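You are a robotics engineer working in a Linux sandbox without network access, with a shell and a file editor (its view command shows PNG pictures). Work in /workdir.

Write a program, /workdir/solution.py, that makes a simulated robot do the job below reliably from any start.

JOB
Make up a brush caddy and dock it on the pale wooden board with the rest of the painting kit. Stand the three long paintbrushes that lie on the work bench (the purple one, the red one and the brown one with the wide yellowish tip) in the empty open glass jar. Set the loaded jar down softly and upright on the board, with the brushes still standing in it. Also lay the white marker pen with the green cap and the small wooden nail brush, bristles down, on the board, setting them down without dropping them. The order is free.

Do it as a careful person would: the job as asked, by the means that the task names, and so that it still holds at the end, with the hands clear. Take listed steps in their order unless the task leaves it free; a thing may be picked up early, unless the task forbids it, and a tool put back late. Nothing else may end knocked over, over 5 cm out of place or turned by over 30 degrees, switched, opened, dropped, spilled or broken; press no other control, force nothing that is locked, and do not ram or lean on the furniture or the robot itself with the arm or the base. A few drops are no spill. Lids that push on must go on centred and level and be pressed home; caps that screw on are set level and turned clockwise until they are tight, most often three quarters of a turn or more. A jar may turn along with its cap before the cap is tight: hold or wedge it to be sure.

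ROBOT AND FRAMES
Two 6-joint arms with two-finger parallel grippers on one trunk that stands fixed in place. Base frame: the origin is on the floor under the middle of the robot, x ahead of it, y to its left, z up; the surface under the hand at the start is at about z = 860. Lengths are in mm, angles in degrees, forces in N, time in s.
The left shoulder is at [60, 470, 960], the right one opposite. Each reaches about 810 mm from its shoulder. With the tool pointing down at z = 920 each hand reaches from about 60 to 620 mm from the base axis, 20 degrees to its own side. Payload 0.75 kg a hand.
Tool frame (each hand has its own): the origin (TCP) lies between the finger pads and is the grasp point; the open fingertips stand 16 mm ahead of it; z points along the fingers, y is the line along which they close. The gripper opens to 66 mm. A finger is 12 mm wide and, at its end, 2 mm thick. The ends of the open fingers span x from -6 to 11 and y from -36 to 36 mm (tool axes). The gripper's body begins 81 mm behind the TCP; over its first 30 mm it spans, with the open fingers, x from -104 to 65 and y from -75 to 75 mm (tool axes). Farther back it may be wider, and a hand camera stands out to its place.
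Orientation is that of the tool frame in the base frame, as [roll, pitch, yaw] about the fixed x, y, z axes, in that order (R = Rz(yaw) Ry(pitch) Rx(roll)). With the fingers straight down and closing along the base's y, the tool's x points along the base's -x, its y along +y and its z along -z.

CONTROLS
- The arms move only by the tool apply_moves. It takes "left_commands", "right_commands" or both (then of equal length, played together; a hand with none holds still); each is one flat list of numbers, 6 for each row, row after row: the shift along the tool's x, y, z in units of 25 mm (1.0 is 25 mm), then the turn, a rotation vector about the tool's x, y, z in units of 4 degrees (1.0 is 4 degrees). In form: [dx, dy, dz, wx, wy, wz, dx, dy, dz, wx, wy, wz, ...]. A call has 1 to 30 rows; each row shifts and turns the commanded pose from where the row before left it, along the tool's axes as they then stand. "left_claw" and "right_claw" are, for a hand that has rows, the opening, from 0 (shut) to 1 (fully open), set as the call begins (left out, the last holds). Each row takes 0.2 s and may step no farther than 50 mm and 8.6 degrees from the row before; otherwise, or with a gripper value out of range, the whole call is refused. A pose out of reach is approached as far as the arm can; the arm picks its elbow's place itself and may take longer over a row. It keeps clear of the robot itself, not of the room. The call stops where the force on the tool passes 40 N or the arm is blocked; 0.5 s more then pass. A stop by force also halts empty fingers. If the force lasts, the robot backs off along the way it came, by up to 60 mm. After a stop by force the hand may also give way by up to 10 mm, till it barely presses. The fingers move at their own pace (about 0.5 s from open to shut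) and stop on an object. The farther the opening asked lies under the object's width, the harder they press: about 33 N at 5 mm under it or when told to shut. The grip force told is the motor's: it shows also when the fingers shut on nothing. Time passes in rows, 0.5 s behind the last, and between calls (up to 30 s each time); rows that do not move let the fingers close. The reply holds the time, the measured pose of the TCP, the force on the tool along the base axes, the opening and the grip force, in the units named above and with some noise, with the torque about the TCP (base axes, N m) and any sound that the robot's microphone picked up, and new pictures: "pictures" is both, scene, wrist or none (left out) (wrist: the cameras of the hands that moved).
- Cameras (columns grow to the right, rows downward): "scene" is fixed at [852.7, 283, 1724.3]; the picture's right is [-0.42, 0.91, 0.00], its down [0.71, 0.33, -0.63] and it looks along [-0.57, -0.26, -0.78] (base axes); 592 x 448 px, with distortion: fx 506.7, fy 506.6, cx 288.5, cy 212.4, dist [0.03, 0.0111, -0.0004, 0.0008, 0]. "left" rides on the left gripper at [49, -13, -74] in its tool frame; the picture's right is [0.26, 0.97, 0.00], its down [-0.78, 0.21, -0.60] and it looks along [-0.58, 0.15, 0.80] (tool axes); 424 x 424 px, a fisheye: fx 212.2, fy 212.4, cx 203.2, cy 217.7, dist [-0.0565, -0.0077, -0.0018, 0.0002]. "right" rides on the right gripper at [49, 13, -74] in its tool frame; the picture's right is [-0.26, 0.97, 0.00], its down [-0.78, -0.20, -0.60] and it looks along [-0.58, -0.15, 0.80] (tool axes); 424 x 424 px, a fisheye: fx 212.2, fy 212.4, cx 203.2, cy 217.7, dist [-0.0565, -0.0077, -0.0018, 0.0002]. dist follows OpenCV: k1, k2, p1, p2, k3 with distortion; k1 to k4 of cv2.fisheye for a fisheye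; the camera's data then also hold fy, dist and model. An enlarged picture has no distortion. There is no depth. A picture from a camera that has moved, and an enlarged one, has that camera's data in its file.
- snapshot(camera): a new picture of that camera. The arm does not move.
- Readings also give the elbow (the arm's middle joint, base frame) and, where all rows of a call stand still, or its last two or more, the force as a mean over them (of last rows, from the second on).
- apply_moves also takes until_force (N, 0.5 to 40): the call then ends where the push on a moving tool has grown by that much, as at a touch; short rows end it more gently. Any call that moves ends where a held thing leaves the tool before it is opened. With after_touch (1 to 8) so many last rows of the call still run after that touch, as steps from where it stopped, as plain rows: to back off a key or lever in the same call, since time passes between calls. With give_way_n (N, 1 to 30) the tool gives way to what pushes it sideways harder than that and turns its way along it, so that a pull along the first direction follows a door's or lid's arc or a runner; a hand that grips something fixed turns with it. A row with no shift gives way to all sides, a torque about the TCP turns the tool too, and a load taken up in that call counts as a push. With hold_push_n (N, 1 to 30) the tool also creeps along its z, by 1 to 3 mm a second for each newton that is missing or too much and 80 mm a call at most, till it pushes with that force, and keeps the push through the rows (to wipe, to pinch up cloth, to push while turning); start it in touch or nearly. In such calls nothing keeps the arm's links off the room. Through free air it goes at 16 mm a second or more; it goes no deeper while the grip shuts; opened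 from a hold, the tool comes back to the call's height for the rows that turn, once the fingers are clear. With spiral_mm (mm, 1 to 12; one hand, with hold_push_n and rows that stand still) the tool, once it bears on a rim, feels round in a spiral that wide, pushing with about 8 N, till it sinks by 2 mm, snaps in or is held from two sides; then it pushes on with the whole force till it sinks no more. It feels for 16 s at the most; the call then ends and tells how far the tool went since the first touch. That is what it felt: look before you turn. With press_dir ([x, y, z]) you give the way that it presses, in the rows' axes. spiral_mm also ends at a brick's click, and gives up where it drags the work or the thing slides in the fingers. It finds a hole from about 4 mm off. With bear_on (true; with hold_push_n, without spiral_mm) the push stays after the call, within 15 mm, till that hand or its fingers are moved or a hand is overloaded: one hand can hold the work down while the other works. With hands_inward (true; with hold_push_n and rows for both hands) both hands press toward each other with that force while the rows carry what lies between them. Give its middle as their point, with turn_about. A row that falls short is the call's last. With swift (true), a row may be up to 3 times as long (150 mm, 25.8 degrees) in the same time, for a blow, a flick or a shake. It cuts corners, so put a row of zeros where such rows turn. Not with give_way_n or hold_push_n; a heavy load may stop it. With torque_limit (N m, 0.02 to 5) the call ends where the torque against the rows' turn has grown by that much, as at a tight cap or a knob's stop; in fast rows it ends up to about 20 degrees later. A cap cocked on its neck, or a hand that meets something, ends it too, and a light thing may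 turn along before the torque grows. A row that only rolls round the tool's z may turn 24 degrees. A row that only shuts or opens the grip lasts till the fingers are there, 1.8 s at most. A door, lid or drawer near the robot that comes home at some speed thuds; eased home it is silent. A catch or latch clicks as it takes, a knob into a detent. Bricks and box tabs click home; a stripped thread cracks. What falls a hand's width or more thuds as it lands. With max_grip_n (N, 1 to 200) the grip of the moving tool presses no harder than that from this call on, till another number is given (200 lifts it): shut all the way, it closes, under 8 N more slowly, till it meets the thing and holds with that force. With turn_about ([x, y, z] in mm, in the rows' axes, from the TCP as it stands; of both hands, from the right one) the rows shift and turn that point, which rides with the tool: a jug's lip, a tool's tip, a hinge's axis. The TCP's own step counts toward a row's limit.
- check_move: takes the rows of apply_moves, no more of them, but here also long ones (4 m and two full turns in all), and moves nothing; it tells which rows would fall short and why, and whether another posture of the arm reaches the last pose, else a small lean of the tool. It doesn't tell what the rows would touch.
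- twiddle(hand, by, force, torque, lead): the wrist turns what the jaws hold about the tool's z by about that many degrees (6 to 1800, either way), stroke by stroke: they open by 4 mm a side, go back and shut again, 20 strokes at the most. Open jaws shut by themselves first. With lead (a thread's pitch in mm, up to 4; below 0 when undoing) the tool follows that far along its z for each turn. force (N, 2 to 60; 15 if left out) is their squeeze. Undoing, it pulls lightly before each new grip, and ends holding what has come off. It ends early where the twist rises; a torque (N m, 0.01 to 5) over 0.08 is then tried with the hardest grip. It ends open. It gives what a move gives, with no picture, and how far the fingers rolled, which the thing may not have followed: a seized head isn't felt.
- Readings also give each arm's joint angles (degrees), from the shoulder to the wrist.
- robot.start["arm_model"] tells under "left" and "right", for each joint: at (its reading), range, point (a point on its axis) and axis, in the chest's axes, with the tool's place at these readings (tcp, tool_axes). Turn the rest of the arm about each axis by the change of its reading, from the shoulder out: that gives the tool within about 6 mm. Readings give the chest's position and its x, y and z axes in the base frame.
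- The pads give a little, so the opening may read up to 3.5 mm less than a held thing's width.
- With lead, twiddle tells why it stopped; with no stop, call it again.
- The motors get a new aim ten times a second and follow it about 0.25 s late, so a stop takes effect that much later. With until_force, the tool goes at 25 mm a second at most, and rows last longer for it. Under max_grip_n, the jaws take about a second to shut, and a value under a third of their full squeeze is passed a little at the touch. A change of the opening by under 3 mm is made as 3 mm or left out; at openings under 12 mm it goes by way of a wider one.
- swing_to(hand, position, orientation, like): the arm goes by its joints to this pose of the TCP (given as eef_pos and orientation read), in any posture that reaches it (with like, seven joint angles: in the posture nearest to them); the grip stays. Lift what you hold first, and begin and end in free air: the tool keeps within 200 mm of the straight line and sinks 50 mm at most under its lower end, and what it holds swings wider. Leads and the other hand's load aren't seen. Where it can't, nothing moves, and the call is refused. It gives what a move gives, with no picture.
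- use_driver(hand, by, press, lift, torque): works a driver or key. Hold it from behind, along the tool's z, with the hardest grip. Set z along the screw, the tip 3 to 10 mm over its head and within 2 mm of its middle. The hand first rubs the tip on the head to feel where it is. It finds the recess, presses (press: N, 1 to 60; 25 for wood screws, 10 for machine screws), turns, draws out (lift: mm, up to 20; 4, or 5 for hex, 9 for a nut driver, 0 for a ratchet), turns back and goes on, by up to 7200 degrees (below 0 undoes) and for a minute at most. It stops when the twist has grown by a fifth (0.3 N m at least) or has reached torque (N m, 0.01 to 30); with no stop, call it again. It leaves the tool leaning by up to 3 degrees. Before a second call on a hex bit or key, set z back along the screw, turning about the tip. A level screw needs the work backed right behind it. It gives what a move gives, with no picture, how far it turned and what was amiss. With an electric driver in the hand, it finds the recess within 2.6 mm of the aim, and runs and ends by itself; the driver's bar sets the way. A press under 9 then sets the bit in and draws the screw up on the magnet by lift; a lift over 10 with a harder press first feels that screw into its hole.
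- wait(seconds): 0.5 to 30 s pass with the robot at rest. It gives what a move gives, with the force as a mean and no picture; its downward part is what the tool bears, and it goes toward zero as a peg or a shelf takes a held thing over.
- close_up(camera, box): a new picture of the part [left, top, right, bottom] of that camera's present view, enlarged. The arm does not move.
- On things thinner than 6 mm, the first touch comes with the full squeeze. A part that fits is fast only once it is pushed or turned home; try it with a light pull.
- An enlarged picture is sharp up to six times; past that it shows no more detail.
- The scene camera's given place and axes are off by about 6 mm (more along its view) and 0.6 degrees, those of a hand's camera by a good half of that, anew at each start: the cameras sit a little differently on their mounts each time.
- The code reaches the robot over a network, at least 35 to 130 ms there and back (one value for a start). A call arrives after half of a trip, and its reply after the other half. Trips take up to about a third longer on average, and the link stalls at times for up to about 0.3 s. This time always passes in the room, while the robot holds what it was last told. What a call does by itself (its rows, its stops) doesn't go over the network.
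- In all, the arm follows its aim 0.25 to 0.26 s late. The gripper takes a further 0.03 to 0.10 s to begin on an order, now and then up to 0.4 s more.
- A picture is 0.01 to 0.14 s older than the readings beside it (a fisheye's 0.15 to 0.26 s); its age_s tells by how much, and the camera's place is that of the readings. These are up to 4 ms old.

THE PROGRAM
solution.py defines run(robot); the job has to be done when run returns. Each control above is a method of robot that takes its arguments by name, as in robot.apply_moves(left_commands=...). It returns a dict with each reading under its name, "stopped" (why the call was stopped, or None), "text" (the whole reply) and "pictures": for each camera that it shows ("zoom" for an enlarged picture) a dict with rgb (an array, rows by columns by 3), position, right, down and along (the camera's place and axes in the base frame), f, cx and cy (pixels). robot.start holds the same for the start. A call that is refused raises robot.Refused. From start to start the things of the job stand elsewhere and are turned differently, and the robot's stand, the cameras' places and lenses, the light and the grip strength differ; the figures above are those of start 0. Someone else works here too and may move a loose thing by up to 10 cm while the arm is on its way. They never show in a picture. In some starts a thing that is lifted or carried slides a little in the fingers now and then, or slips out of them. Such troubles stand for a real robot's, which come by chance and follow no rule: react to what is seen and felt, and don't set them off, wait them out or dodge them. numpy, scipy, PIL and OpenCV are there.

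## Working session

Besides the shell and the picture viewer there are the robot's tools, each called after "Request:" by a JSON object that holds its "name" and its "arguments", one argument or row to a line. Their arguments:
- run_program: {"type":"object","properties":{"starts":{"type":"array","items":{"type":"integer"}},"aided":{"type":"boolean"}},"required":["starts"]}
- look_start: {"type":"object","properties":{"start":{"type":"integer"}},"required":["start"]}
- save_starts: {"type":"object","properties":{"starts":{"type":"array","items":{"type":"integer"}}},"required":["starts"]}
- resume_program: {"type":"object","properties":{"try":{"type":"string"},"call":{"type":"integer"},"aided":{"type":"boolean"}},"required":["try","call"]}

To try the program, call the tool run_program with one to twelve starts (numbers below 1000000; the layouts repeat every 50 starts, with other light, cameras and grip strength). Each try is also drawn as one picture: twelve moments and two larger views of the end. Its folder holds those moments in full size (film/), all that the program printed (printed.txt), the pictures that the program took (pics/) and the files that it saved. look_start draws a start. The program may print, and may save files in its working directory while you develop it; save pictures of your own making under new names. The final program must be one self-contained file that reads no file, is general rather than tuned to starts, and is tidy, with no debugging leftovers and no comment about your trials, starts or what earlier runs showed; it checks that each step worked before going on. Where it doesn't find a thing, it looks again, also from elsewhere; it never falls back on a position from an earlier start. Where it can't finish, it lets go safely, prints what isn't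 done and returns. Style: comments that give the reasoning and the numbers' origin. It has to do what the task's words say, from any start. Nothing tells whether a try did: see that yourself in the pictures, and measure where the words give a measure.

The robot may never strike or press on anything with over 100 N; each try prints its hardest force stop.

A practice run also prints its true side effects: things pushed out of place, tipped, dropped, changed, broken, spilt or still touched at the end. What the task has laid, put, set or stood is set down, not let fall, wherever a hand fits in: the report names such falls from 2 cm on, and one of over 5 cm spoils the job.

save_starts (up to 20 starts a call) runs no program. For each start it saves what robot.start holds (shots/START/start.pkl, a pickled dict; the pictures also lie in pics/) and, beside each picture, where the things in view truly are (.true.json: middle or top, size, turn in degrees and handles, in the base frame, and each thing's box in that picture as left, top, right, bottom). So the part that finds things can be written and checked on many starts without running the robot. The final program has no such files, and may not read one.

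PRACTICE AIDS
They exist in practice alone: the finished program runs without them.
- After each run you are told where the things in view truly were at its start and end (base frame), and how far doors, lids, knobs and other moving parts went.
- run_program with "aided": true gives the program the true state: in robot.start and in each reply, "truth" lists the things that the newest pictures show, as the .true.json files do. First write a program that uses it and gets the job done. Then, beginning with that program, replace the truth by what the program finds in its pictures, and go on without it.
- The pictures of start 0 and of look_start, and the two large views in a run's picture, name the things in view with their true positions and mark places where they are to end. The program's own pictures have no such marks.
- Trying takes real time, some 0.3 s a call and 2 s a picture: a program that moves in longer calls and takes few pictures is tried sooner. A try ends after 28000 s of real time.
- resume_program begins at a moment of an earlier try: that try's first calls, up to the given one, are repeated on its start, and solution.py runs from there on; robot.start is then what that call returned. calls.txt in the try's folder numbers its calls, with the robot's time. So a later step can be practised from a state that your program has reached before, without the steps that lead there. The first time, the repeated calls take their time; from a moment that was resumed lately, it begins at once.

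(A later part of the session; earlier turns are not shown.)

Request:
{"name": "run_program", "arguments": {
  "starts": [1,2,6,17,13,14,15,16],
  "aided": true
}}

```text
start 1: the program ran to its end; ended at 266 s after 175 calls; force stops 0; side effects: none; picture: runs/015_start1/film.png
truly, at the start (base frame, mm): purple flat brush middle [452.0, 245.0, 865.0], turned 85.0 degrees; open empty jar middle [540.0, -60.0, 903.0], turned -56.0 degrees; red flat brush middle [382.0, 264.0, 865.0], turned 86.0 degrees; wide bristle brush middle [463.0, -273.0, 865.0], turned 92.0 degrees; birch painting panel middle [378.0, 19.0, 869.0], turned 0.0 degrees; marker pen middle [332.0, 220.0, 869.0], turned -82.0 degrees; nail brush middle [341.0, -208.0, 877.0], turned -148.0 degrees
truly, at the end (base frame, mm): purple flat brush middle [423.0, -24.0, 974.0], turned -68.0 degrees; open empty jar middle [422.0, -1.0, 921.0], turned -51.0 degrees; red flat brush middle [427.0, -12.0, 971.0], turned -60.0 degrees; wide bristle brush middle [444.0, 1.0, 970.0], turned 17.0 degrees; birch painting panel middle [378.0, 19.0, 869.0], turned 0.0 degrees; marker pen middle [378.0, 54.0, 887.0], turned -3.0 degrees; nail brush middle [338.0, -3.0, 895.0], turned -143.0 degrees; weighing dish middle [450.0, 540.0, 875.0], turned -90.0 degrees; pestle middle [407.0, 729.0, 954.0], turned -34.0 degrees; mortar middle [436.0, 710.0, 905.0], turned -60.0 degrees; recipe card middle [380.0, -780.0, 860.0], its own corners [[338.0, -719.0, 860.0], [346.0, -846.0, 860.0], [422.0, -841.0, 860.0], [413.0, -714.0, 860.0]], 100% lying open; batch stamp middle [530.0, -720.0, 899.0], turned -90.0 degrees
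OK calls 176 cpu 27 inset [17, 4, 11] apart [11, 11, 8] |

start 2: the program ran to its end; ended at 339 s after 197 calls; force stops 0; side effects: none; picture: runs/015_start2/film.png
truly, at the start (base frame, mm): purple flat brush middle [390.0, 170.0, 865.0], turned -90.0 degrees; open empty jar middle [430.0, -33.0, 903.0], turned 177.0 degrees; red flat brush middle [314.0, 240.0, 865.0], turned 107.0 degrees; wide bristle brush middle [446.0, -183.0, 865.0], turned 90.0 degrees; birch painting panel middle [283.0, -49.0, 869.0], turned -104.0 degrees; marker pen middle [259.0, 87.0, 869.0], turned -172.0 degrees; nail brush middle [311.0, -335.0, 877.0], turned 175.0 degrees; red-stained jar lid middle [547.0, -88.0, 865.0], turned 90.0 degrees; red pigment jar middle [582.0, -183.0, 917.0], turned -90.0 degrees; pigment spoon middle [550.0, 175.0, 867.0], turned 5.0 degrees; navy jar lid middle [584.0, 31.0, 865.0], turned -90.0 degrees; violet pigment jar middle [620.0, -108.0, 917.0], turned -90.0 degrees; pencil middle [571.0, -242.0, 863.0], turned 157.0 degrees; lilac tissue middle [549.0, -303.0, 860.0], its own corners [[527.0, -226.0, 860.0], [476.0, -335.0, 860.0], [571.0, -379.0, 860.0], [622.0, -271.0, 860.0]], 100% lying open; white tissue middle [547.0, -324.0, 861.0], its own corners [[518.0, -250.0, 861.0], [477.0, -362.0, 860.0], [575.0, -398.0, 860.0], [616.0, -286.0, 862.0]], 100% lying open
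truly, at the end (base frame, mm): purple flat brush middle [341.0, -3.0, 974.0], turned -10.0 degrees; open empty jar middle [318.0, -9.0, 921.0], turned 171.0 degrees; red flat brush middle [338.0, -13.0, 967.0], turned -12.0 degrees; wide bristle brush middle [335.0, -23.0, 971.0], turned -19.0 degrees; birch painting panel middle [283.0, -49.0, 869.0], turned -104.0 degrees; marker pen middle [250.0, -40.0, 888.0], turned -103.0 degrees; nail brush middle [289.0, -92.0, 895.0], turned -67.0 degrees; porcelain muller middle [485.0, 510.0, 911.0], turned -90.0 degrees; white tissue middle [547.0, -324.0, 861.0], its own corners [[518.0, -250.0, 861.0], [477.0, -362.0, 860.0], [575.0, -398.0, 860.0], [616.0, -286.0, 862.0]], 100% lying open; granite grinding slab middle [565.0, 335.0, 870.0], turned -87.0 degrees; lilac tissue middle [549.0, -303.0, 860.0], its own corners [[527.0, -226.0, 860.0], [476.0, -335.0, 860.0], [571.0, -379.0, 860.0], [622.0, -271.0, 860.0]], 100% lying open; dish of linseed oil middle [595.0, 515.0, 875.0], turned -90.0 degrees; recipe card middle [280.0, -830.0, 860.0], its own corners [[238.0, -769.0, 860.0], [246.0, -896.0, 860.0], [322.0, -891.0, 860.0], [313.0, -764.0, 860.0]], 100% lying open
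truly, parts that move: right hot plate heat dial turns from 210 (shut) to 0 (open) degrees: 210 at the start, 210 to 210 on the way, 210 at the end
OK calls 198 cpu 37 inset [20, 5, 7] apart [1, 15, 16] |

start 6: the program ran to its end; ended at 276 s after 166 calls; force stops 0; side effects: none; picture: runs/015_start6/film.png
truly, at the start (base frame, mm): purple flat brush middle [428.0, 353.0, 865.0], turned 95.0 degrees; open empty jar middle [447.0, 108.0, 903.0], turned -108.0 degrees; red flat brush middle [350.0, 270.0, 865.0], turned -90.0 degrees; wide bristle brush middle [466.0, -112.0, 865.0], turned -63.0 degrees; birch painting panel middle [298.0, 34.0, 869.0], turned -80.0 degrees; marker pen middle [302.0, 226.0, 869.0], turned -100.0 degrees; nail brush middle [326.0, -177.0, 877.0], turned -24.0 degrees; batch stamp middle [480.0, -670.0, 899.0], turned -90.0 degrees; recipe card middle [330.0, -730.0, 860.0], its own corners [[288.0, -669.0, 860.0], [297.0, -796.0, 860.0], [372.0, -791.0, 860.0], [363.0, -664.0, 860.0]], 100% lying open; pigment spoon middle [600.0, 275.0, 867.0], turned 5.0 degrees
truly, at the end (base frame, mm): purple flat brush middle [333.0, 69.0, 973.0], turned -11.0 degrees; open empty jar middle [309.0, 73.0, 921.0], turned -111.0 degrees; red flat brush middle [329.0, 80.0, 968.0], turned -3.0 degrees; wide bristle brush middle [310.0, 95.0, 973.0], turned 49.0 degrees; birch painting panel middle [301.0, 34.0, 869.0], turned -80.0 degrees; marker pen middle [257.0, 33.0, 887.0], turned 102.0 degrees; nail brush middle [319.0, -9.0, 895.0], turned -39.0 degrees; weighing dish middle [400.0, 590.0, 875.0], turned -90.0 degrees; recipe card middle [330.0, -730.0, 860.0], its own corners [[288.0, -669.0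, 860.0], [297.0, -796.0, 860.0], [372.0, -791.0, 860.0], [363.0, -664.0, 860.0]], 100% lying open; pestle middle [357.0, 779.0, 954.0], turned -34.0 degrees; batch stamp middle [480.0, -670.0, 899.0], turned -90.0 degrees; porcelain muller middle [535.0, 610.0, 911.0], turned -90.0 degrees; mortar middle [386.0, 760.0, 905.0], turned -60.0 degrees; granite grinding slab middle [615.0, 435.0, 870.0], turned -87.0 degrees
OK calls 167 cpu 31 inset [10, 1, 17] apart [4, 17, 11] |

start 17: the program ran to its end; ended at 339 s after 210 calls; force stops 0; side effects: none; picture: runs/015_start17/film.png
truly, at the start (base frame, mm): purple flat brush middle [464.0, 356.0, 865.0], turned -84.0 degrees; open empty jar middle [565.0, 146.0, 903.0], turned 93.0 degrees; red flat brush middle [419.0, 185.0, 865.0], turned -176.0 degrees; wide bristle brush middle [507.0, -86.0, 865.0], turned -95.0 degrees; birch painting panel middle [352.0, 18.0, 869.0], turned -90.0 degrees; marker pen middle [307.0, 322.0, 869.0], turned 103.0 degrees; nail brush middle [375.0, -326.0, 877.0], turned -145.0 degrees
truly, at the end (base frame, mm): purple flat brush middle [397.0, 64.0, 973.0], turned -1.0 degrees; open empty jar middle [373.0, 64.0, 921.0], turned 89.0 degrees; red flat brush middle [392.0, 74.0, 968.0], turned 5.0 degrees; wide bristle brush middle [393.0, 53.0, 971.0], turned -5.0 degrees; birch painting panel middle [353.0, 18.0, 869.0], turned -91.0 degrees; marker pen middle [307.0, 7.0, 887.0], turned 89.0 degrees; nail brush middle [374.0, -23.0, 895.0], turned -55.0 degrees; weighing dish middle [450.0, 590.0, 875.0], turned -90.0 degrees; recipe card middle [380.0, -730.0, 860.0], its own corners [[338.0, -669.0, 860.0], [346.0, -796.0, 860.0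], [422.0, -791.0, 860.0], [413.0, -664.0, 860.0]], 100% lying open; pestle middle [407.0, 779.0, 954.0], turned -34.0 degrees; batch stamp middle [530.0, -670.0, 899.0], turned -90.0 degrees; mortar middle [436.0, 760.0, 905.0], turned -60.0 degrees; porcelain muller middle [585.0, 610.0, 911.0], turned -90.0 degrees
truly, parts that move: right hot plate heat dial turns from 210 (shut) to 0 (open) degrees: 210 at the start, 210 to 210 on the way, 210 at the end
OK calls 211 cpu 34 inset [10, 5, 10] apart [20, 22, 11] | ~160 wide brist [-3 58  0]

start 13: the program ran to its end; ended at 325 s after 207 calls; force stops 0; side effects: none; picture: runs/015_start13/film.png
truly, at the start (base frame, mm): purple flat brush middle [590.0, 203.0, 865.0], turned 5.0 degrees; open empty jar middle [552.0, 59.0, 903.0], turned -39.0 degrees; red flat brush middle [425.0, 397.0, 865.0], turned 155.0 degrees; wide bristle brush middle [495.0, -194.0, 865.0], turned -74.0 degrees; birch painting panel middle [421.0, 34.0, 869.0], turned 94.0 degrees; marker pen middle [308.0, 286.0, 869.0], turned 88.0 degrees; nail brush middle [384.0, -244.0, 877.0], turned 22.0 degrees
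truly, at the end (base frame, mm): purple flat brush middle [454.0, 2.0, 978.0], turned -8.0 degrees; open empty jar middle [442.0, 2.0, 921.0], turned -39.0 degrees; red flat brush middle [463.0, 6.0, 967.0], turned -7.0 degrees; wide bristle brush middle [462.0, -6.0, 970.0], turned -11.0 degrees; birch painting panel middle [416.0, 34.0, 869.0], turned 94.0 degrees; marker pen middle [379.0, 50.0, 887.0], turned 90.0 degrees; nail brush middle [436.0, 84.0, 895.0], turned -128.0 degrees; weighing dish middle [450.0, 590.0, 875.0], turned -90.0 degrees; pestle middle [407.0, 779.0, 954.0], turned -34.0 degrees; recipe card middle [380.0, -730.0, 860.0], its own corners [[338.0, -669.0, 860.0], [346.0, -796.0, 860.0], [422.0, -791.0, 860.0], [413.0, -664.0, 860.0]], 100% lying open; mortar middle [436.0, 760.0, 905.0], turned -60.0 degrees; batch stamp middle [530.0, -670.0, 899.0], turned -90.0 degrees; porcelain muller middle [585.0, 610.0, 911.0], turned -90.0 degrees
truly, parts that move: right hot plate heat dial turns from 210 (shut) to 0 (open) degrees: 210 at the start, 210 to 210 on the way, 210 at the end
OK calls 208 cpu 35 inset [3, 0, 7] apart [9, 20, 9] |

start 14: the program ran to its end; ended at 371 s after 246 calls; force stops 0; side effects: nail brush tipped; picture: runs/015_start14/film.png
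truly, at the start (base frame, mm): purple flat brush middle [431.0, 308.0, 865.0], turned 120.0 degrees; open empty jar middle [531.0, 97.0, 903.0], turned -40.0 degrees; red flat brush middle [350.0, 220.0, 865.0], turned -90.0 degrees; wide bristle brush middle [496.0, -259.0, 865.0], turned -100.0 degrees; birch painting panel middle [324.0, -35.0, 869.0], turned -103.0 degrees; marker pen middle [290.0, 229.0, 869.0], turned -72.0 degrees; nail brush middle [343.0, -224.0, 877.0], turned 94.0 degrees; red-stained jar lid middle [597.0, -37.0, 865.0], turned 90.0 degrees; red pigment jar middle [632.0, -133.0, 917.0], turned -90.0 degrees
truly, at the end (base frame, mm): purple flat brush middle [375.0, 3.0, 973.0], turned -1.0 degrees; open empty jar middle [352.0, 4.0, 921.0], turned -41.0 degrees; red flat brush middle [370.0, 13.0, 968.0], turned 6.0 degrees; wide bristle brush middle [370.0, -8.0, 971.0], turned -7.0 degrees; birch painting panel middle [326.0, -35.0, 869.0], turned -103.0 degrees; marker pen middle [269.0, -39.0, 886.0], turned -101.0 degrees; nail brush middle [321.0, -50.0, 895.0], turned -55.0 degrees; weighing dish middle [400.0, 540.0, 875.0], turned -90.0 degrees; mortar middle [386.0, 710.0, 905.0], turned -60.0 degrees; porcelain muller middle [535.0, 560.0, 911.0], turned -90.0 degrees; recipe card middle [330.0, -780.0, 860.0], its own corners [[288.0, -719.0, 860.0], [297.0, -846.0, 860.0], [372.0, -841.0, 860.0], [363.0, -714.0, 860.0]], 100% lying open; batch stamp middle [480.0, -720.0, 899.0], turned -90.0 degrees; granite grinding slab middle [615.0, 385.0, 870.0], turned -87.0 degrees
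BAD ['nail brush'] calls 247 cpu 41 inset [0, 21, 12] apart [1, 30, 5] | ~61 nail brush [-2 30  0]; ~63 nail brush [12  9  1]; ~65 nail brush [-13  -4   0]; ~176 nail brush [-7 -4 -1]; 246 Not in place: nail brush

start 15: the program ran to its end; ended at 427 s after 275 calls; force stops 0; side effects: none; picture: runs/015_start15/film.png
truly, at the start (base frame, mm): purple flat brush middle [539.0, 157.0, 865.0], turned 80.0 degrees; open empty jar middle [542.0, -42.0, 903.0], turned -130.0 degrees; red flat brush middle [476.0, 249.0, 865.0], turned -98.0 degrees; wide bristle brush middle [555.0, -323.0, 865.0], turned -86.0 degrees; birch painting panel middle [396.0, -22.0, 869.0], turned 92.0 degrees; marker pen middle [331.0, 194.0, 869.0], turned -103.0 degrees; nail brush middle [398.0, -221.0, 877.0], turned 13.0 degrees
truly, at the end (base frame, mm): purple flat brush middle [447.0, 23.0, 974.0], turned -23.0 degrees; open empty jar middle [423.0, 23.0, 921.0], turned -137.0 degrees; red flat brush middle [442.0, 14.0, 967.0], turned -29.0 degrees; wide bristle brush middle [437.0, 6.0, 972.0], turned -24.0 degrees; birch painting panel middle [399.0, -23.0, 869.0], turned 92.0 degrees; marker pen middle [358.0, -16.0, 887.0], turned 89.0 degrees; nail brush middle [415.0, -59.0, 895.0], turned -51.0 degrees; weighing dish middle [450.0, 540.0, 875.0], turned -90.0 degrees; pestle middle [407.0, 729.0, 954.0], turned -34.0 degrees; mortar middle [436.0, 710.0, 905.0], turned -60.0 degrees; porcelain muller middle [585.0, 560.0, 911.0], turned -90.0 degrees; recipe card middle [380.0, -780.0, 860.0], its own corners [[338.0, -719.0, 860.0], [346.0, -846.0, 860.0], [422.0, -841.0, 860.0], [413.0, -714.0, 860.0]], 100% lying open
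truly, parts that move: right hot plate heat dial turns from 210 (shut) to 0 (open) degrees: 210 at the start, 210 to 210 on the way, 210 at the end
OK calls 276 cpu 40 inset [11, 9, 6] apart [9, 22, 12] | 88 the tip of the brown brush does not stay over the jar; 247 the fingers did not get the jar (opening 64 mm)

start 16: the program ran to its end; ended at 412 s after 259 calls; force stops 0; side effects: marker on the floor; picture: runs/015_start16/film.png
truly, at the start (base frame, mm): purple flat brush middle [465.0, 391.0, 865.0], turned -85.0 degrees; open empty jar middle [474.0, 17.0, 903.0], turned 165.0 degrees; red flat brush middle [348.0, 323.0, 865.0], turned -63.0 degrees; wide bristle brush middle [356.0, -148.0, 865.0], turned 0.0 degrees; birch painting panel middle [297.0, 55.0, 869.0], turned 100.0 degrees; marker pen middle [269.0, 347.0, 869.0], turned 89.0 degrees; nail brush middle [299.0, -199.0, 877.0], turned 179.0 degrees; red pigment jar middle [632.0, -83.0, 917.0], turned -90.0 degrees; red-stained jar lid middle [597.0, 12.0, 865.0], turned 90.0 degrees; lilac tissue middle [599.0, -203.0, 860.0], its own corners [[577.0, -126.0, 860.0], [526.0, -235.0, 860.0], [621.0, -279.0, 860.0], [672.0, -171.0, 860.0]], 100% lying open; pigment spoon middle [600.0, 275.0, 867.0], turned 5.0 degrees; pencil middle [621.0, -142.0, 863.0], turned 157.0 degrees; white tissue middle [597.0, -224.0, 861.0], its own corners [[568.0, -150.0, 861.0], [527.0, -262.0, 860.0], [625.0, -298.0, 860.0], [666.0, -186.0, 862.0]], 100% lying open
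truly, at the end (base frame, mm): purple flat brush middle [347.0, 17.0, 974.0], turned -6.0 degrees; open empty jar middle [324.0, 13.0, 921.0], turned 159.0 degrees; red flat brush middle [344.0, 8.0, 967.0], turned -14.0 degrees; wide bristle brush middle [341.0, -2.0, 971.0], turned -18.0 degrees; birch painting panel middle [293.0, 55.0, 869.0], turned 100.0 degrees; marker pen middle [304.0, 360.0, 8.0], turned -86.0 degrees; nail brush middle [293.0, 85.0, 895.0], turned 49.0 degrees; weighing dish middle [400.0, 590.0, 875.0], turned -90.0 degrees; pestle middle [357.0, 779.0, 954.0], turned -34.0 degrees; recipe card middle [330.0, -730.0, 860.0], its own corners [[288.0, -669.0, 860.0], [296.0, -796.0, 860.0], [372.0, -791.0, 860.0], [363.0, -664.0, 860.0]], 100% lying open; batch stamp middle [480.0, -670.0, 899.0], turned -90.0 degrees; porcelain muller middle [535.0, 610.0, 911.0], turned -90.0 degrees; mortar middle [386.0, 760.0, 905.0], turned -60.0 degrees; granite grinding slab middle [615.0, 435.0, 870.0], turned -87.0 degrees
truly, parts that move: right hot plate heat dial turns from 210 (shut) to 0 (open) degrees: 210 at the start, 210 to 210 on the way, 210 at the end
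BAD ['marker'] calls 260 cpu 43 inset [-276, 16, 8] apart [30, 30, 17] | ~226 marker pen [  52  277 -853]; 226 SOUND 226 ['heard: thud']; ~227 marker pen [ -1  18 -26]; 259 Not in place: nail brush
```

```bash
cd /workdir; f(){ cut -c1-190 runs/$1/trace.txt | grep -v "standing ->\|gauging_spot\|fit_rim\|in_the_way -> None\|board_moved -> False" | sed -n "$2"; }; f 015_start14 '5,62p'; echo ======; f 015_start16 '5,75p'
```

```text
  12 inspect -> <board [321. -39. 860.] y77 s0.79 err [-3. -4.] 0> 
  13 inspect -> <jar [528.9  92.9 860. ] y0 s0.71 err [-2.1 -4.1] 0> 
  14 inspect -> <nail brush [ 341. -228.  860.] y94 s0.88 err [-2. -4.] 0> 
  15 inspect -> <marker [289.  225.5 860. ] y288 s0.77 err [-1.  -3.5] 0> 
  16 inspect -> <purple brush [430.5 305.5 860. ] y119 s1.04 err [-0.5 -2.5] -1> 
  17 inspect -> <red brush [350. 215. 860.] y271 s1.09 err [ 0. -5.] 1> 
  18 inspect -> <brown brush [ 494.  -261.5  860. ] y260 s1.03 err [-2.  -2.5] 0> 
19 pick   <left marker az0 t10 r0>
  19 scan -> <marker [292.  236.5 860. ] y287 s0.71 err [2.  7.5] -1> 
  20 scan -> <marker [290.  236.5 860. ] y286 s0.70 err [0.  7.5] -2> 
  23 touch_down -> True z 875.8 gap 41.8 F [3.5, -1.5, 11.4]
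  25 lift -> None gap 15.6
26 bring_to_board   <left marker az0 t10 r0> 
  25 roomiest -> 15.90 <marker [279.1 -33.3 878. ] y77 s0.00 err [  -8.9 -262.3] 149> 
31 set_down   <left marker az0 t10 r0> <marker [279.1 -33.3 878. ] y257 s0.00 err [3.1 4.7] -1> [0. 0. 0.]
  35 touch_down -> True z 894.7 gap 15.6 F [1.8, -4.7, 11.2] ([276.0, -40.0, 887.0], -101.0, 1, [878.0, 896.0])
39 survey 
  40 inspect -> <marker [275.1 -47.3 878. ] y258 s0.72 err [-1.9 -7.3] -1> 
41 pick   <right nail brush az0 t0 r0>
  41 scan -> <nail brush [ 344. -227.  860.] y94 s0.75 err [ 1. -3.] 0> 
  42 scan -> <nail brush [ 344. -228.  860.] y94 s0.68 err [ 1. -4.] 0> 
  46 lift -> None gap 35.2
47 bring_to_board   <right nail brush az0 t0 r0> 
  46 roomiest -> 15.54 <nail brush [331.7 -84.1 878. ] y-65 s0.00 err [-10.3 138.9] 21> 
52 set_down   <right nail brush az0 t0 r0> <nail brush [331.7 -84.1 878. ] y-65 s0.00 err [-3.3  9.9] 0> [0. 0. 0.]
  55 touch_down -> True z 907.7 gap 35.0 F [0.4, 1.3, 8.5] ([336.0, -94.0, 895.0], -65.0, 2, [878.0, 913.0])
59 survey 
  60 inspect -> <nail brush [332.7 -99.1 878. ] y-65 s0.85 err [-2.3 -4.1] 0> 
61 pick   <right nail brush az0 t0 r0>
   ~61 nail brush by [-2. 30.  0.] to [333.0, -65.0, 895.0] yaw -65.0 -65.0 tilt 0
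  61 scan -> <nail brush [307.7 -84.1 878. ] y-65 s0.47 err [-25.3 -19.1] 0> 
  62 scan -> <nail brush [330.7 -59.1 878. ] y-71 s0.49 err [-2.3  5.9] -6> 
   ~63 nail brush by [12.  9.  1.] to [345.0, -56.0, 896.0] yaw -65.0 -70.0 tilt 82
   ~65 nail brush by [-13.  -4.   0.] to [331.0, -60.0, 896.0] yaw -71.0 -71.0 tilt 90
  66 lift -> None gap 33.2
67 bring_to_board   <right nail brush az0 t0 r0> 
  66 roomiest -> 15.54 <nail brush [331.7 -84.1 878. ] y-65 s0.00 err [  0.7 -23.1] 5> 
71 set_down   <right nail brush az0 t0 r0> <nail brush [331.7 -84.1 878. ] y-65 s0.00 err [  2.7 -39.1] -1> [-2. 40.  0.]
  74 touch_down -> True z 907.4 gap 33.2 F [3.3, 4.1, 9.2] ([330.0, -44.0, 896.0], -65.0, 89, [878.0, 914.0])
78 survey 
  79 inspect -> <nail brush [351.7 -69.1 878. ] y-65 s0.32 err [ 21.7 -25.1] 0> 
  80 inspect -> <nail brush [ 689.5 -237.5  860. ] y115 s0.36 err [ 359.5 -193.5] 0> 
  81 inspect -> <nail brush [ 679.5 -274.5  860. ] y42 s0.29 err [ 349.5 -230.5] -73> 
  82 inspect -> <nail brush [ 679.5 -232.5  860. ] y82 s0.39 err [ 349.5 -188.5] -33> 
  82 hidden -> False nail brush
83 search  nail brush
  85 inspect -> <nail brush [235.  512.5 860. ] y92 s0.15 err [-95.  556.5] -23> 
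  88 inspect -> <nail brush [ 326.6 -132.   878. ] y168 s0.23 err [ -3.4 -88. ] 53> 
  91 inspect -> <nail brush [329.  45. 860.] y167 s0.42 err [-1. 89.] 52> 
  94 inspect -> <nail brush [338.1 -79.2 878. ] y166 s0.35 err [  8.1 -35.2] 51> 
95 pick   <left purple brush az180 t15 r0>
  95 scan -> <purple brush [425.5 318.5 860. ] y118 s0.85 err [-5.5 10.5] -2> 
  96 scan -> <purple brush [423.5 317.5 860. ] y118 s0.84 err [-7.5  9.5] -2> 
  99 touch_down -> True z 874.0 gap 33.6 F [1.0, 1.2, 10.0]
  101 lift -> None gap 7.8
102 stand_in_jar   <left purple brush az180 t15 r0>
  108 touch_down -> True z 1005.1 gap 7.8 F [0.2, -1.6, 9.1] ([419.0, 162.0, 963.0], -9.0, 84, [859.0, 1066.0])
  109 gauge -> -18.81 
======
  13 inspect -> <board [293.5  54.  860. ] y100 s0.93 err [-3.5 -1. ] 0> 
  14 inspect -> <jar [472.3  14.9 860. ] y0 s0.77 err [-1.7 -2.1] 0> 
  15 inspect -> <nail brush [ 297.  -201.5  860. ] y0 s0.94 err [-2.  -2.5] 1> 
  16 inspect -> <marker [263. 349. 860.] y88 s0.70 err [-6.  2.] -1> 
  17 inspect -> <purple brush [463.5 389.5 860. ] y276 s1.04 err [-1.5 -1.5] 1> 
  18 inspect -> <red brush [346.5 320.5 860. ] y297 s1.08 err [-1.5 -2.5] 0> 
  19 inspect -> <brown brush [ 356. -150.  860.] y1 s1.16 err [ 0. -2.] 1> 
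20 pick   <left marker az0 t0 r0>
  20 scan -> <marker [265. 331. 860.] y90 s0.60 err [ -4. -16.] 1> 
  21 scan -> <marker [264. 334. 860.] y93 s0.55 err [ -5. -13.] 4> 
  25 touch_down -> True z 876.2 gap 41.9 F [3.4, -3.0, 12.0]
  27 lift -> None gap 15.7
28 bring_to_board   <left marker az0 t0 r0> 
  27 roomiest -> 16.04 <marker [251.2  52.5 878. ] y100 s0.00 err [ -18.8 -294.5] 10> 
32 set_down   <left marker az0 t0 r0> <marker [251.2  52.5 878. ] y100 s0.00 err [ -4.8 -12.5] 3> [ 0. -0.  0.]
  37 touch_down -> True z 894.9 gap 15.7 F [0.7, -2.2, 8.5] ([256.0, 65.0, 887.0], 97.0, 5, [877.0, 898.0])
41 survey 
  42 inspect -> <marker [248.2  63.5 878. ] y98 s0.77 err [-4.8 -1.5] 0> 
  42 cost_after_docking -> 55.65 
43 pick   <right nail brush az180 t-30 r0>
  43 scan -> <nail brush [ 297.  -202.5  860. ] y4 s0.76 err [-2.  -3.5] 5> 
  44 scan -> <nail brush [ 293.  -203.5  860. ] y4 s0.66 err [-6.  -4.5] 5> 
  48 lift -> None gap 35.1
49 bring_to_board   <right nail brush az180 t-30 r0> 
  48 roomiest -> 14.78 <nail brush [304.7  98.3 878. ] y242 s0.00 err [  5.7 294.3] 62> 
56 set_down   <right nail brush az180 t-30 r0> <nail brush [304.7  98.3 878. ] y422 s0.00 err [-1.3 -9.7] 5> [-0. -0.  0.]
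  59 touch_down -> True z 907.9 gap 35.1 F [0.3, 1.4, 6.4] ([306.0, 110.0, 895.0], -122.0, 0, [878.0, 912.0])
64 survey 
  65 inspect -> <nail brush [301.7 109.3 878. ] y418 s0.72 err [-4.3 -0.7] 0> 
66 pick   <left red brush az180 t15 r0>
  66 scan -> <red brush [349.5 305.5 860. ] y298 s0.79 err [  1.5 -17.5] 1> 
  67 scan -> <red brush [349.5 303.5 860. ] y299 s0.77 err [  1.5 -19.5] 2> 
  70 touch_down -> True z 874.5 gap 33.5 F [3.3, -2.7, 9.5]
   ~71 red flat brush by [-6. -4.  0.] to [342.0, 319.0, 865.0] yaw -63.0 -64.0 tilt 1
  73 lift -> None gap 8.9
74 stand_in_jar   <left red brush az180 t15 r0>
  80 touch_down -> True z 994.7 gap 8.9 F [3.2, -4.2, 7.8] ([492.0, 160.0, 957.0], -115.0, 91, [860.0, 1054.0])
  81 gauge -> -8.41 
  85 fit_tip -> [15.4  0.   0. ] 1.00 
  87 fit_tip -> [-1.4  1.4  0. ] 0.97 
  87 aim_at_jar ->  true tip rel rim [-7.  0. 12.]
88 lower_into_jar   
  91 lower_into_jar -> None [([495.0, 13.0, 949.0], -6.0, 59, [863.0, 1035.0]), ([474.0, 17.0, 903.0], 165.0, 0, [860.0, 946.0])]
93 survey 
  93 has_fallen -> False <red brush [584.5 528.  860. ] y470 s0.01 err [ 89.5 515. ] 116>
  93 has_fallen -> False <red brush [684.5  43.5 860. ] y56 s-0.02 err [189.5  30.5] 62>
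  93 has_fallen -> False <red brush [693.5 102.  860. ] y19 s-0.18 err [198.5  89. ] 25>
94 pick   <left nail brush az0 t0 r0>
  94 scan -> <nail brush [300.7  96.3 878. ] y422 s0.58 err [ -5.3 -13.7] 4> 
  95 scan -> <nail brush [300.7  96.3 878. ] y422 s0.54 err [ -5.3 -13.7] 4> 
  99 lift -> None gap 35.1
100 bring_to_board   <left nail brush az0 t0 r0> 
  99 roomiest -> 14.78 <nail brush [304.7  98.3 878. ] y242 s0.00 err [ -4.3 -11.7] 2> 
104 set_down   <left nail brush az0 t0 r0> <nail brush [304.7  98.3 878. ] y242 s0.00 err [ 2.7 16.3] 2> [ -1. -13.   0.]
  107 touch_down -> True z 912.0 gap 34.8 F [1.3, -1.5, 9.1] ([304.0, 81.0, 898.0], 60.0, 4, [877.0, 918.0])
111 survey 
  112 inspect -> <nail brush [298.7  79.3 878. ] y238 s0.50 err [-4.3 -0.7] -2> 
  113 inspect -> <nail brush [432.5 118.  860. ] y92 s0.24 err [129.5  38. ] 32> 
  114 inspect -> <nail brush [260.   -5.3 878. ] y93 s0.44 err [-43.  -85.3] 33> 
  115 inspect -> <nail brush [432.5  70.  860. ] y85 s0.16 err [129.5 -10. ] 25> 
  115 hidden -> False nail brush
  116 inspect -> <marker [248.2  63.5 878. ] y98 s0.77 err [-4.8 -1.5] 0> 
  116 has_fallen -> False <red brush [584.5 528.5 860. ] y470 s0.01 err [ 89.5 515.5] 116>
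  116 has_fallen -> False <red brush [684.5  43.5 860. ] y56 s-0.01 err [189.5  30.5] 62>
  116 has_fallen -> False <red brush [322. 129. 860.] y243 s-0.21 err [-173.  116.] -111>
117 search  nail brush
  119 inspect -> <nail brush [339.5  96.5 860. ] y99 s0.44 err [36.5 16.5] 39> 
  122 inspect -> <nail brush [313.8 -34.3 878. ] y14 s0.45 err [  10.8 -114.3] -46> 
  125 inspect -> <nail brush [321.8 106.5 878. ] y11 s0.32 err [18.8 26.5] -49> 
  128 inspect -> <nail brush [313.6 -34.5 878. ] y14 s0.44 err [  10.6 -114.5] -46> 
129 pick   <left purple brush az180 t15 r0>
```

```bash
cd /workdir && ls && ls dev && wc -l dev/p*.py && cat dev/build.sh && cat dev/p0_head.py dev/p1_geom.py
```

```text
dev
pics
runs
shots
solution.py
start0
view
build.sh
common.py
dbg.py
dbg2.py
ed.py
logsheet.py
overlay.py
p0_head.py
p1_geom.py
p2_vision.py
p3_arm.py
p4_scene.py
p5_plan.py
p6_job.py
probe_arm.py
probe_head.py
probe_phys.py
probe_push.py
sheet.py
truepose.py
    9 dev/p0_head.py
  104 dev/p1_geom.py
  461 dev/p2_vision.py
  149 dev/p3_arm.py
  149 dev/p4_scene.py
  243 dev/p5_plan.py
  358 dev/p6_job.py
   34 dev/probe_arm.py
   24 dev/probe_head.py
   72 dev/probe_phys.py
   33 dev/probe_push.py
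 1636 total
cd /workdir
cat dev/p[0-6]_*.py > solution.py
[ "$1" = dev ] && cat dev/dbg2.py >> solution.py
python3 -c "import solution"
import copy
from collections import Counter
from itertools import product

import cv2
import numpy as np
from scipy.spatial import ConvexHull
from scipy.spatial.transform import Rotation

# ------------------------------------------------------------------ geometry

UP = np.array([0.0, 0.0, 1.0])


def turn(axis, degrees):
    return Rotation.from_rotvec(np.asarray(axis, float) * np.radians(degrees)).as_matrix()


def heading(degrees):
    return np.array([np.cos(np.radians(degrees)), np.sin(np.radians(degrees)), 0.0])


def bearing(v):
    return float(np.degrees(np.arctan2(v[1], v[0])))


def wrap(degrees, period=360.0):
    return (degrees + period / 2) % period - period / 2


def unit(v):
    return v / np.linalg.norm(v)


def at_height(p, z):
    return np.array([p[0], p[1], z], float)


def tool_axes(azimuth, tilt):
    """Fingers down with the tool's x along `azimuth`, then leant by `tilt` toward that side.

    A negative tilt leans the other way, which puts the hand camera underneath."""
    h, t = heading(azimuth), np.radians(tilt)
    x, z = h * np.cos(t) + UP * np.sin(t), h * np.sin(t) - UP * np.cos(t)
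    return np.column_stack([x, np.cross(z, x), z])


# Link lengths and joint ranges as robot.start["arm_model"] gives them.
SHOULDER = {"left": np.array([60.0, 470.0, 960.0]), "right": np.array([60.0, -470.0, 960.0])}
UPPER_ARM, FOREARM, WRIST_TO_TCP, ELBOW_OFFSET = 305.9, 300.0, 199.8, 11.3
JOINT_LOW = np.array([-175, -104, 2, -175, -105, -175.0])
JOINT_HIGH = np.array([175, 70, 178, 175, 126, 175.0])
STRAIGHT_WRIST = np.array([[0, 0, 1], [0, 1, 0], [-1, 0, 0.0]])


def joints_for(side, p, R):
    """Joint angles (elbow up, wrist bent downward) for a tool pose, or None out of reach."""
    w = p - WRIST_TO_TCP * R[:, 2] - SHOULDER[side]
    d = np.linalg.norm(w)
    if not 120 < d < UPPER_ARM + FOREARM:
        return None
    rise = np.degrees(np.arcsin(w[2] / d))
    upper = rise + np.degrees(np.arccos((UPPER_ARM**2 + d**2 - FOREARM**2) / (2 * UPPER_ARM * d)))
    fore = rise - np.degrees(np.arccos((FOREARM**2 + d**2 - UPPER_ARM**2) / (2 * FOREARM * d)))
    M = (turn(UP, bearing(w)) @ turn([0, 1, 0], -fore)).T @ R @ STRAIGHT_WRIST.T
    wrist = np.degrees([np.arctan2(M[1, 0], -M[2, 0]), np.arccos(np.clip(M[0, 0], -1, 1)),
                        np.arctan2(M[0, 1], M[0, 2])])
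    shoulder = 90 - upper - ELBOW_OFFSET
    return np.array([bearing(w), shoulder, 90 - shoulder - fore, *wrist])


def pose_at(side, q):
    """The tool's place and axes at the joint angles q."""
    waist = turn(UP, q[0])
    upper = waist @ turn([0, 1, 0], q[1] + ELBOW_OFFSET - 90)
    fore = waist @ turn([0, 1, 0], q[1] + q[2] - 90)
    R = fore @ turn([1, 0, 0], q[3]) @ turn([0, 1, 0], q[4]) @ turn([1, 0, 0], q[5]) @ STRAIGHT_WRIST
    return SHOULDER[side] + UPPER_ARM * upper[:, 0] + FOREARM * fore[:, 0] + WRIST_TO_TCP * R[:, 2], R


def reachable(side, p, R):
    """Joints for a pose that lies well inside every limit, else None.

    The wrist stays bent by 14 degrees or more: near straight, a small step of the
    tool takes a half turn of the forearm. The elbow stays 15 degrees short of stretched."""
    q = joints_for(side, p, R)
    if q is None or np.any(q < JOINT_LOW + 4) or np.any(q > JOINT_HIGH - 3) or q[4] < 14 or q[2] < 26:
        return None
    return q


FINGER_TIP = 16.0       # ahead of the TCP
FINGER_ENDS = [0, 1, 5, 6]      # the front two of each finger's five pieces


def block(x, y, z):
    return np.array([(a, b, c) for a in x for b in y for c in z], float)


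def finger_bodies(gap):
    """Both fingers in the tool frame, as convex pieces: they widen and thicken behind the tips."""
    # Along the tool's z: the place, half the width and the thickness.
    stations = [(FINGER_TIP, 3, 2), (4, 7, 6.5), (-10, 12, 12), (-35, 21, 20), (-52, 28, 24), (-72, 28, 24)]
    return [np.vstack([block((-w, w), (side * gap / 2, side * (gap / 2 + t)), [z]) for z, w, t in pair])
            for side in (-1, 1) for pair in zip(stations, stations[1:])]


def hand_bodies(gap):
    """The whole hand in the tool frame: fingers, their rail, the two cameras' mounts and the wrist."""
    return finger_bodies(gap) + [block((-24, 24), (-75, 75), (-100, -72)), block((-112, -24), (-25, 25), (-135, -83)),
                                 block((24, 65), (-24, 24), (-100, -70)), block((-40, 25), (-35, 35), (-200, -100))]
```

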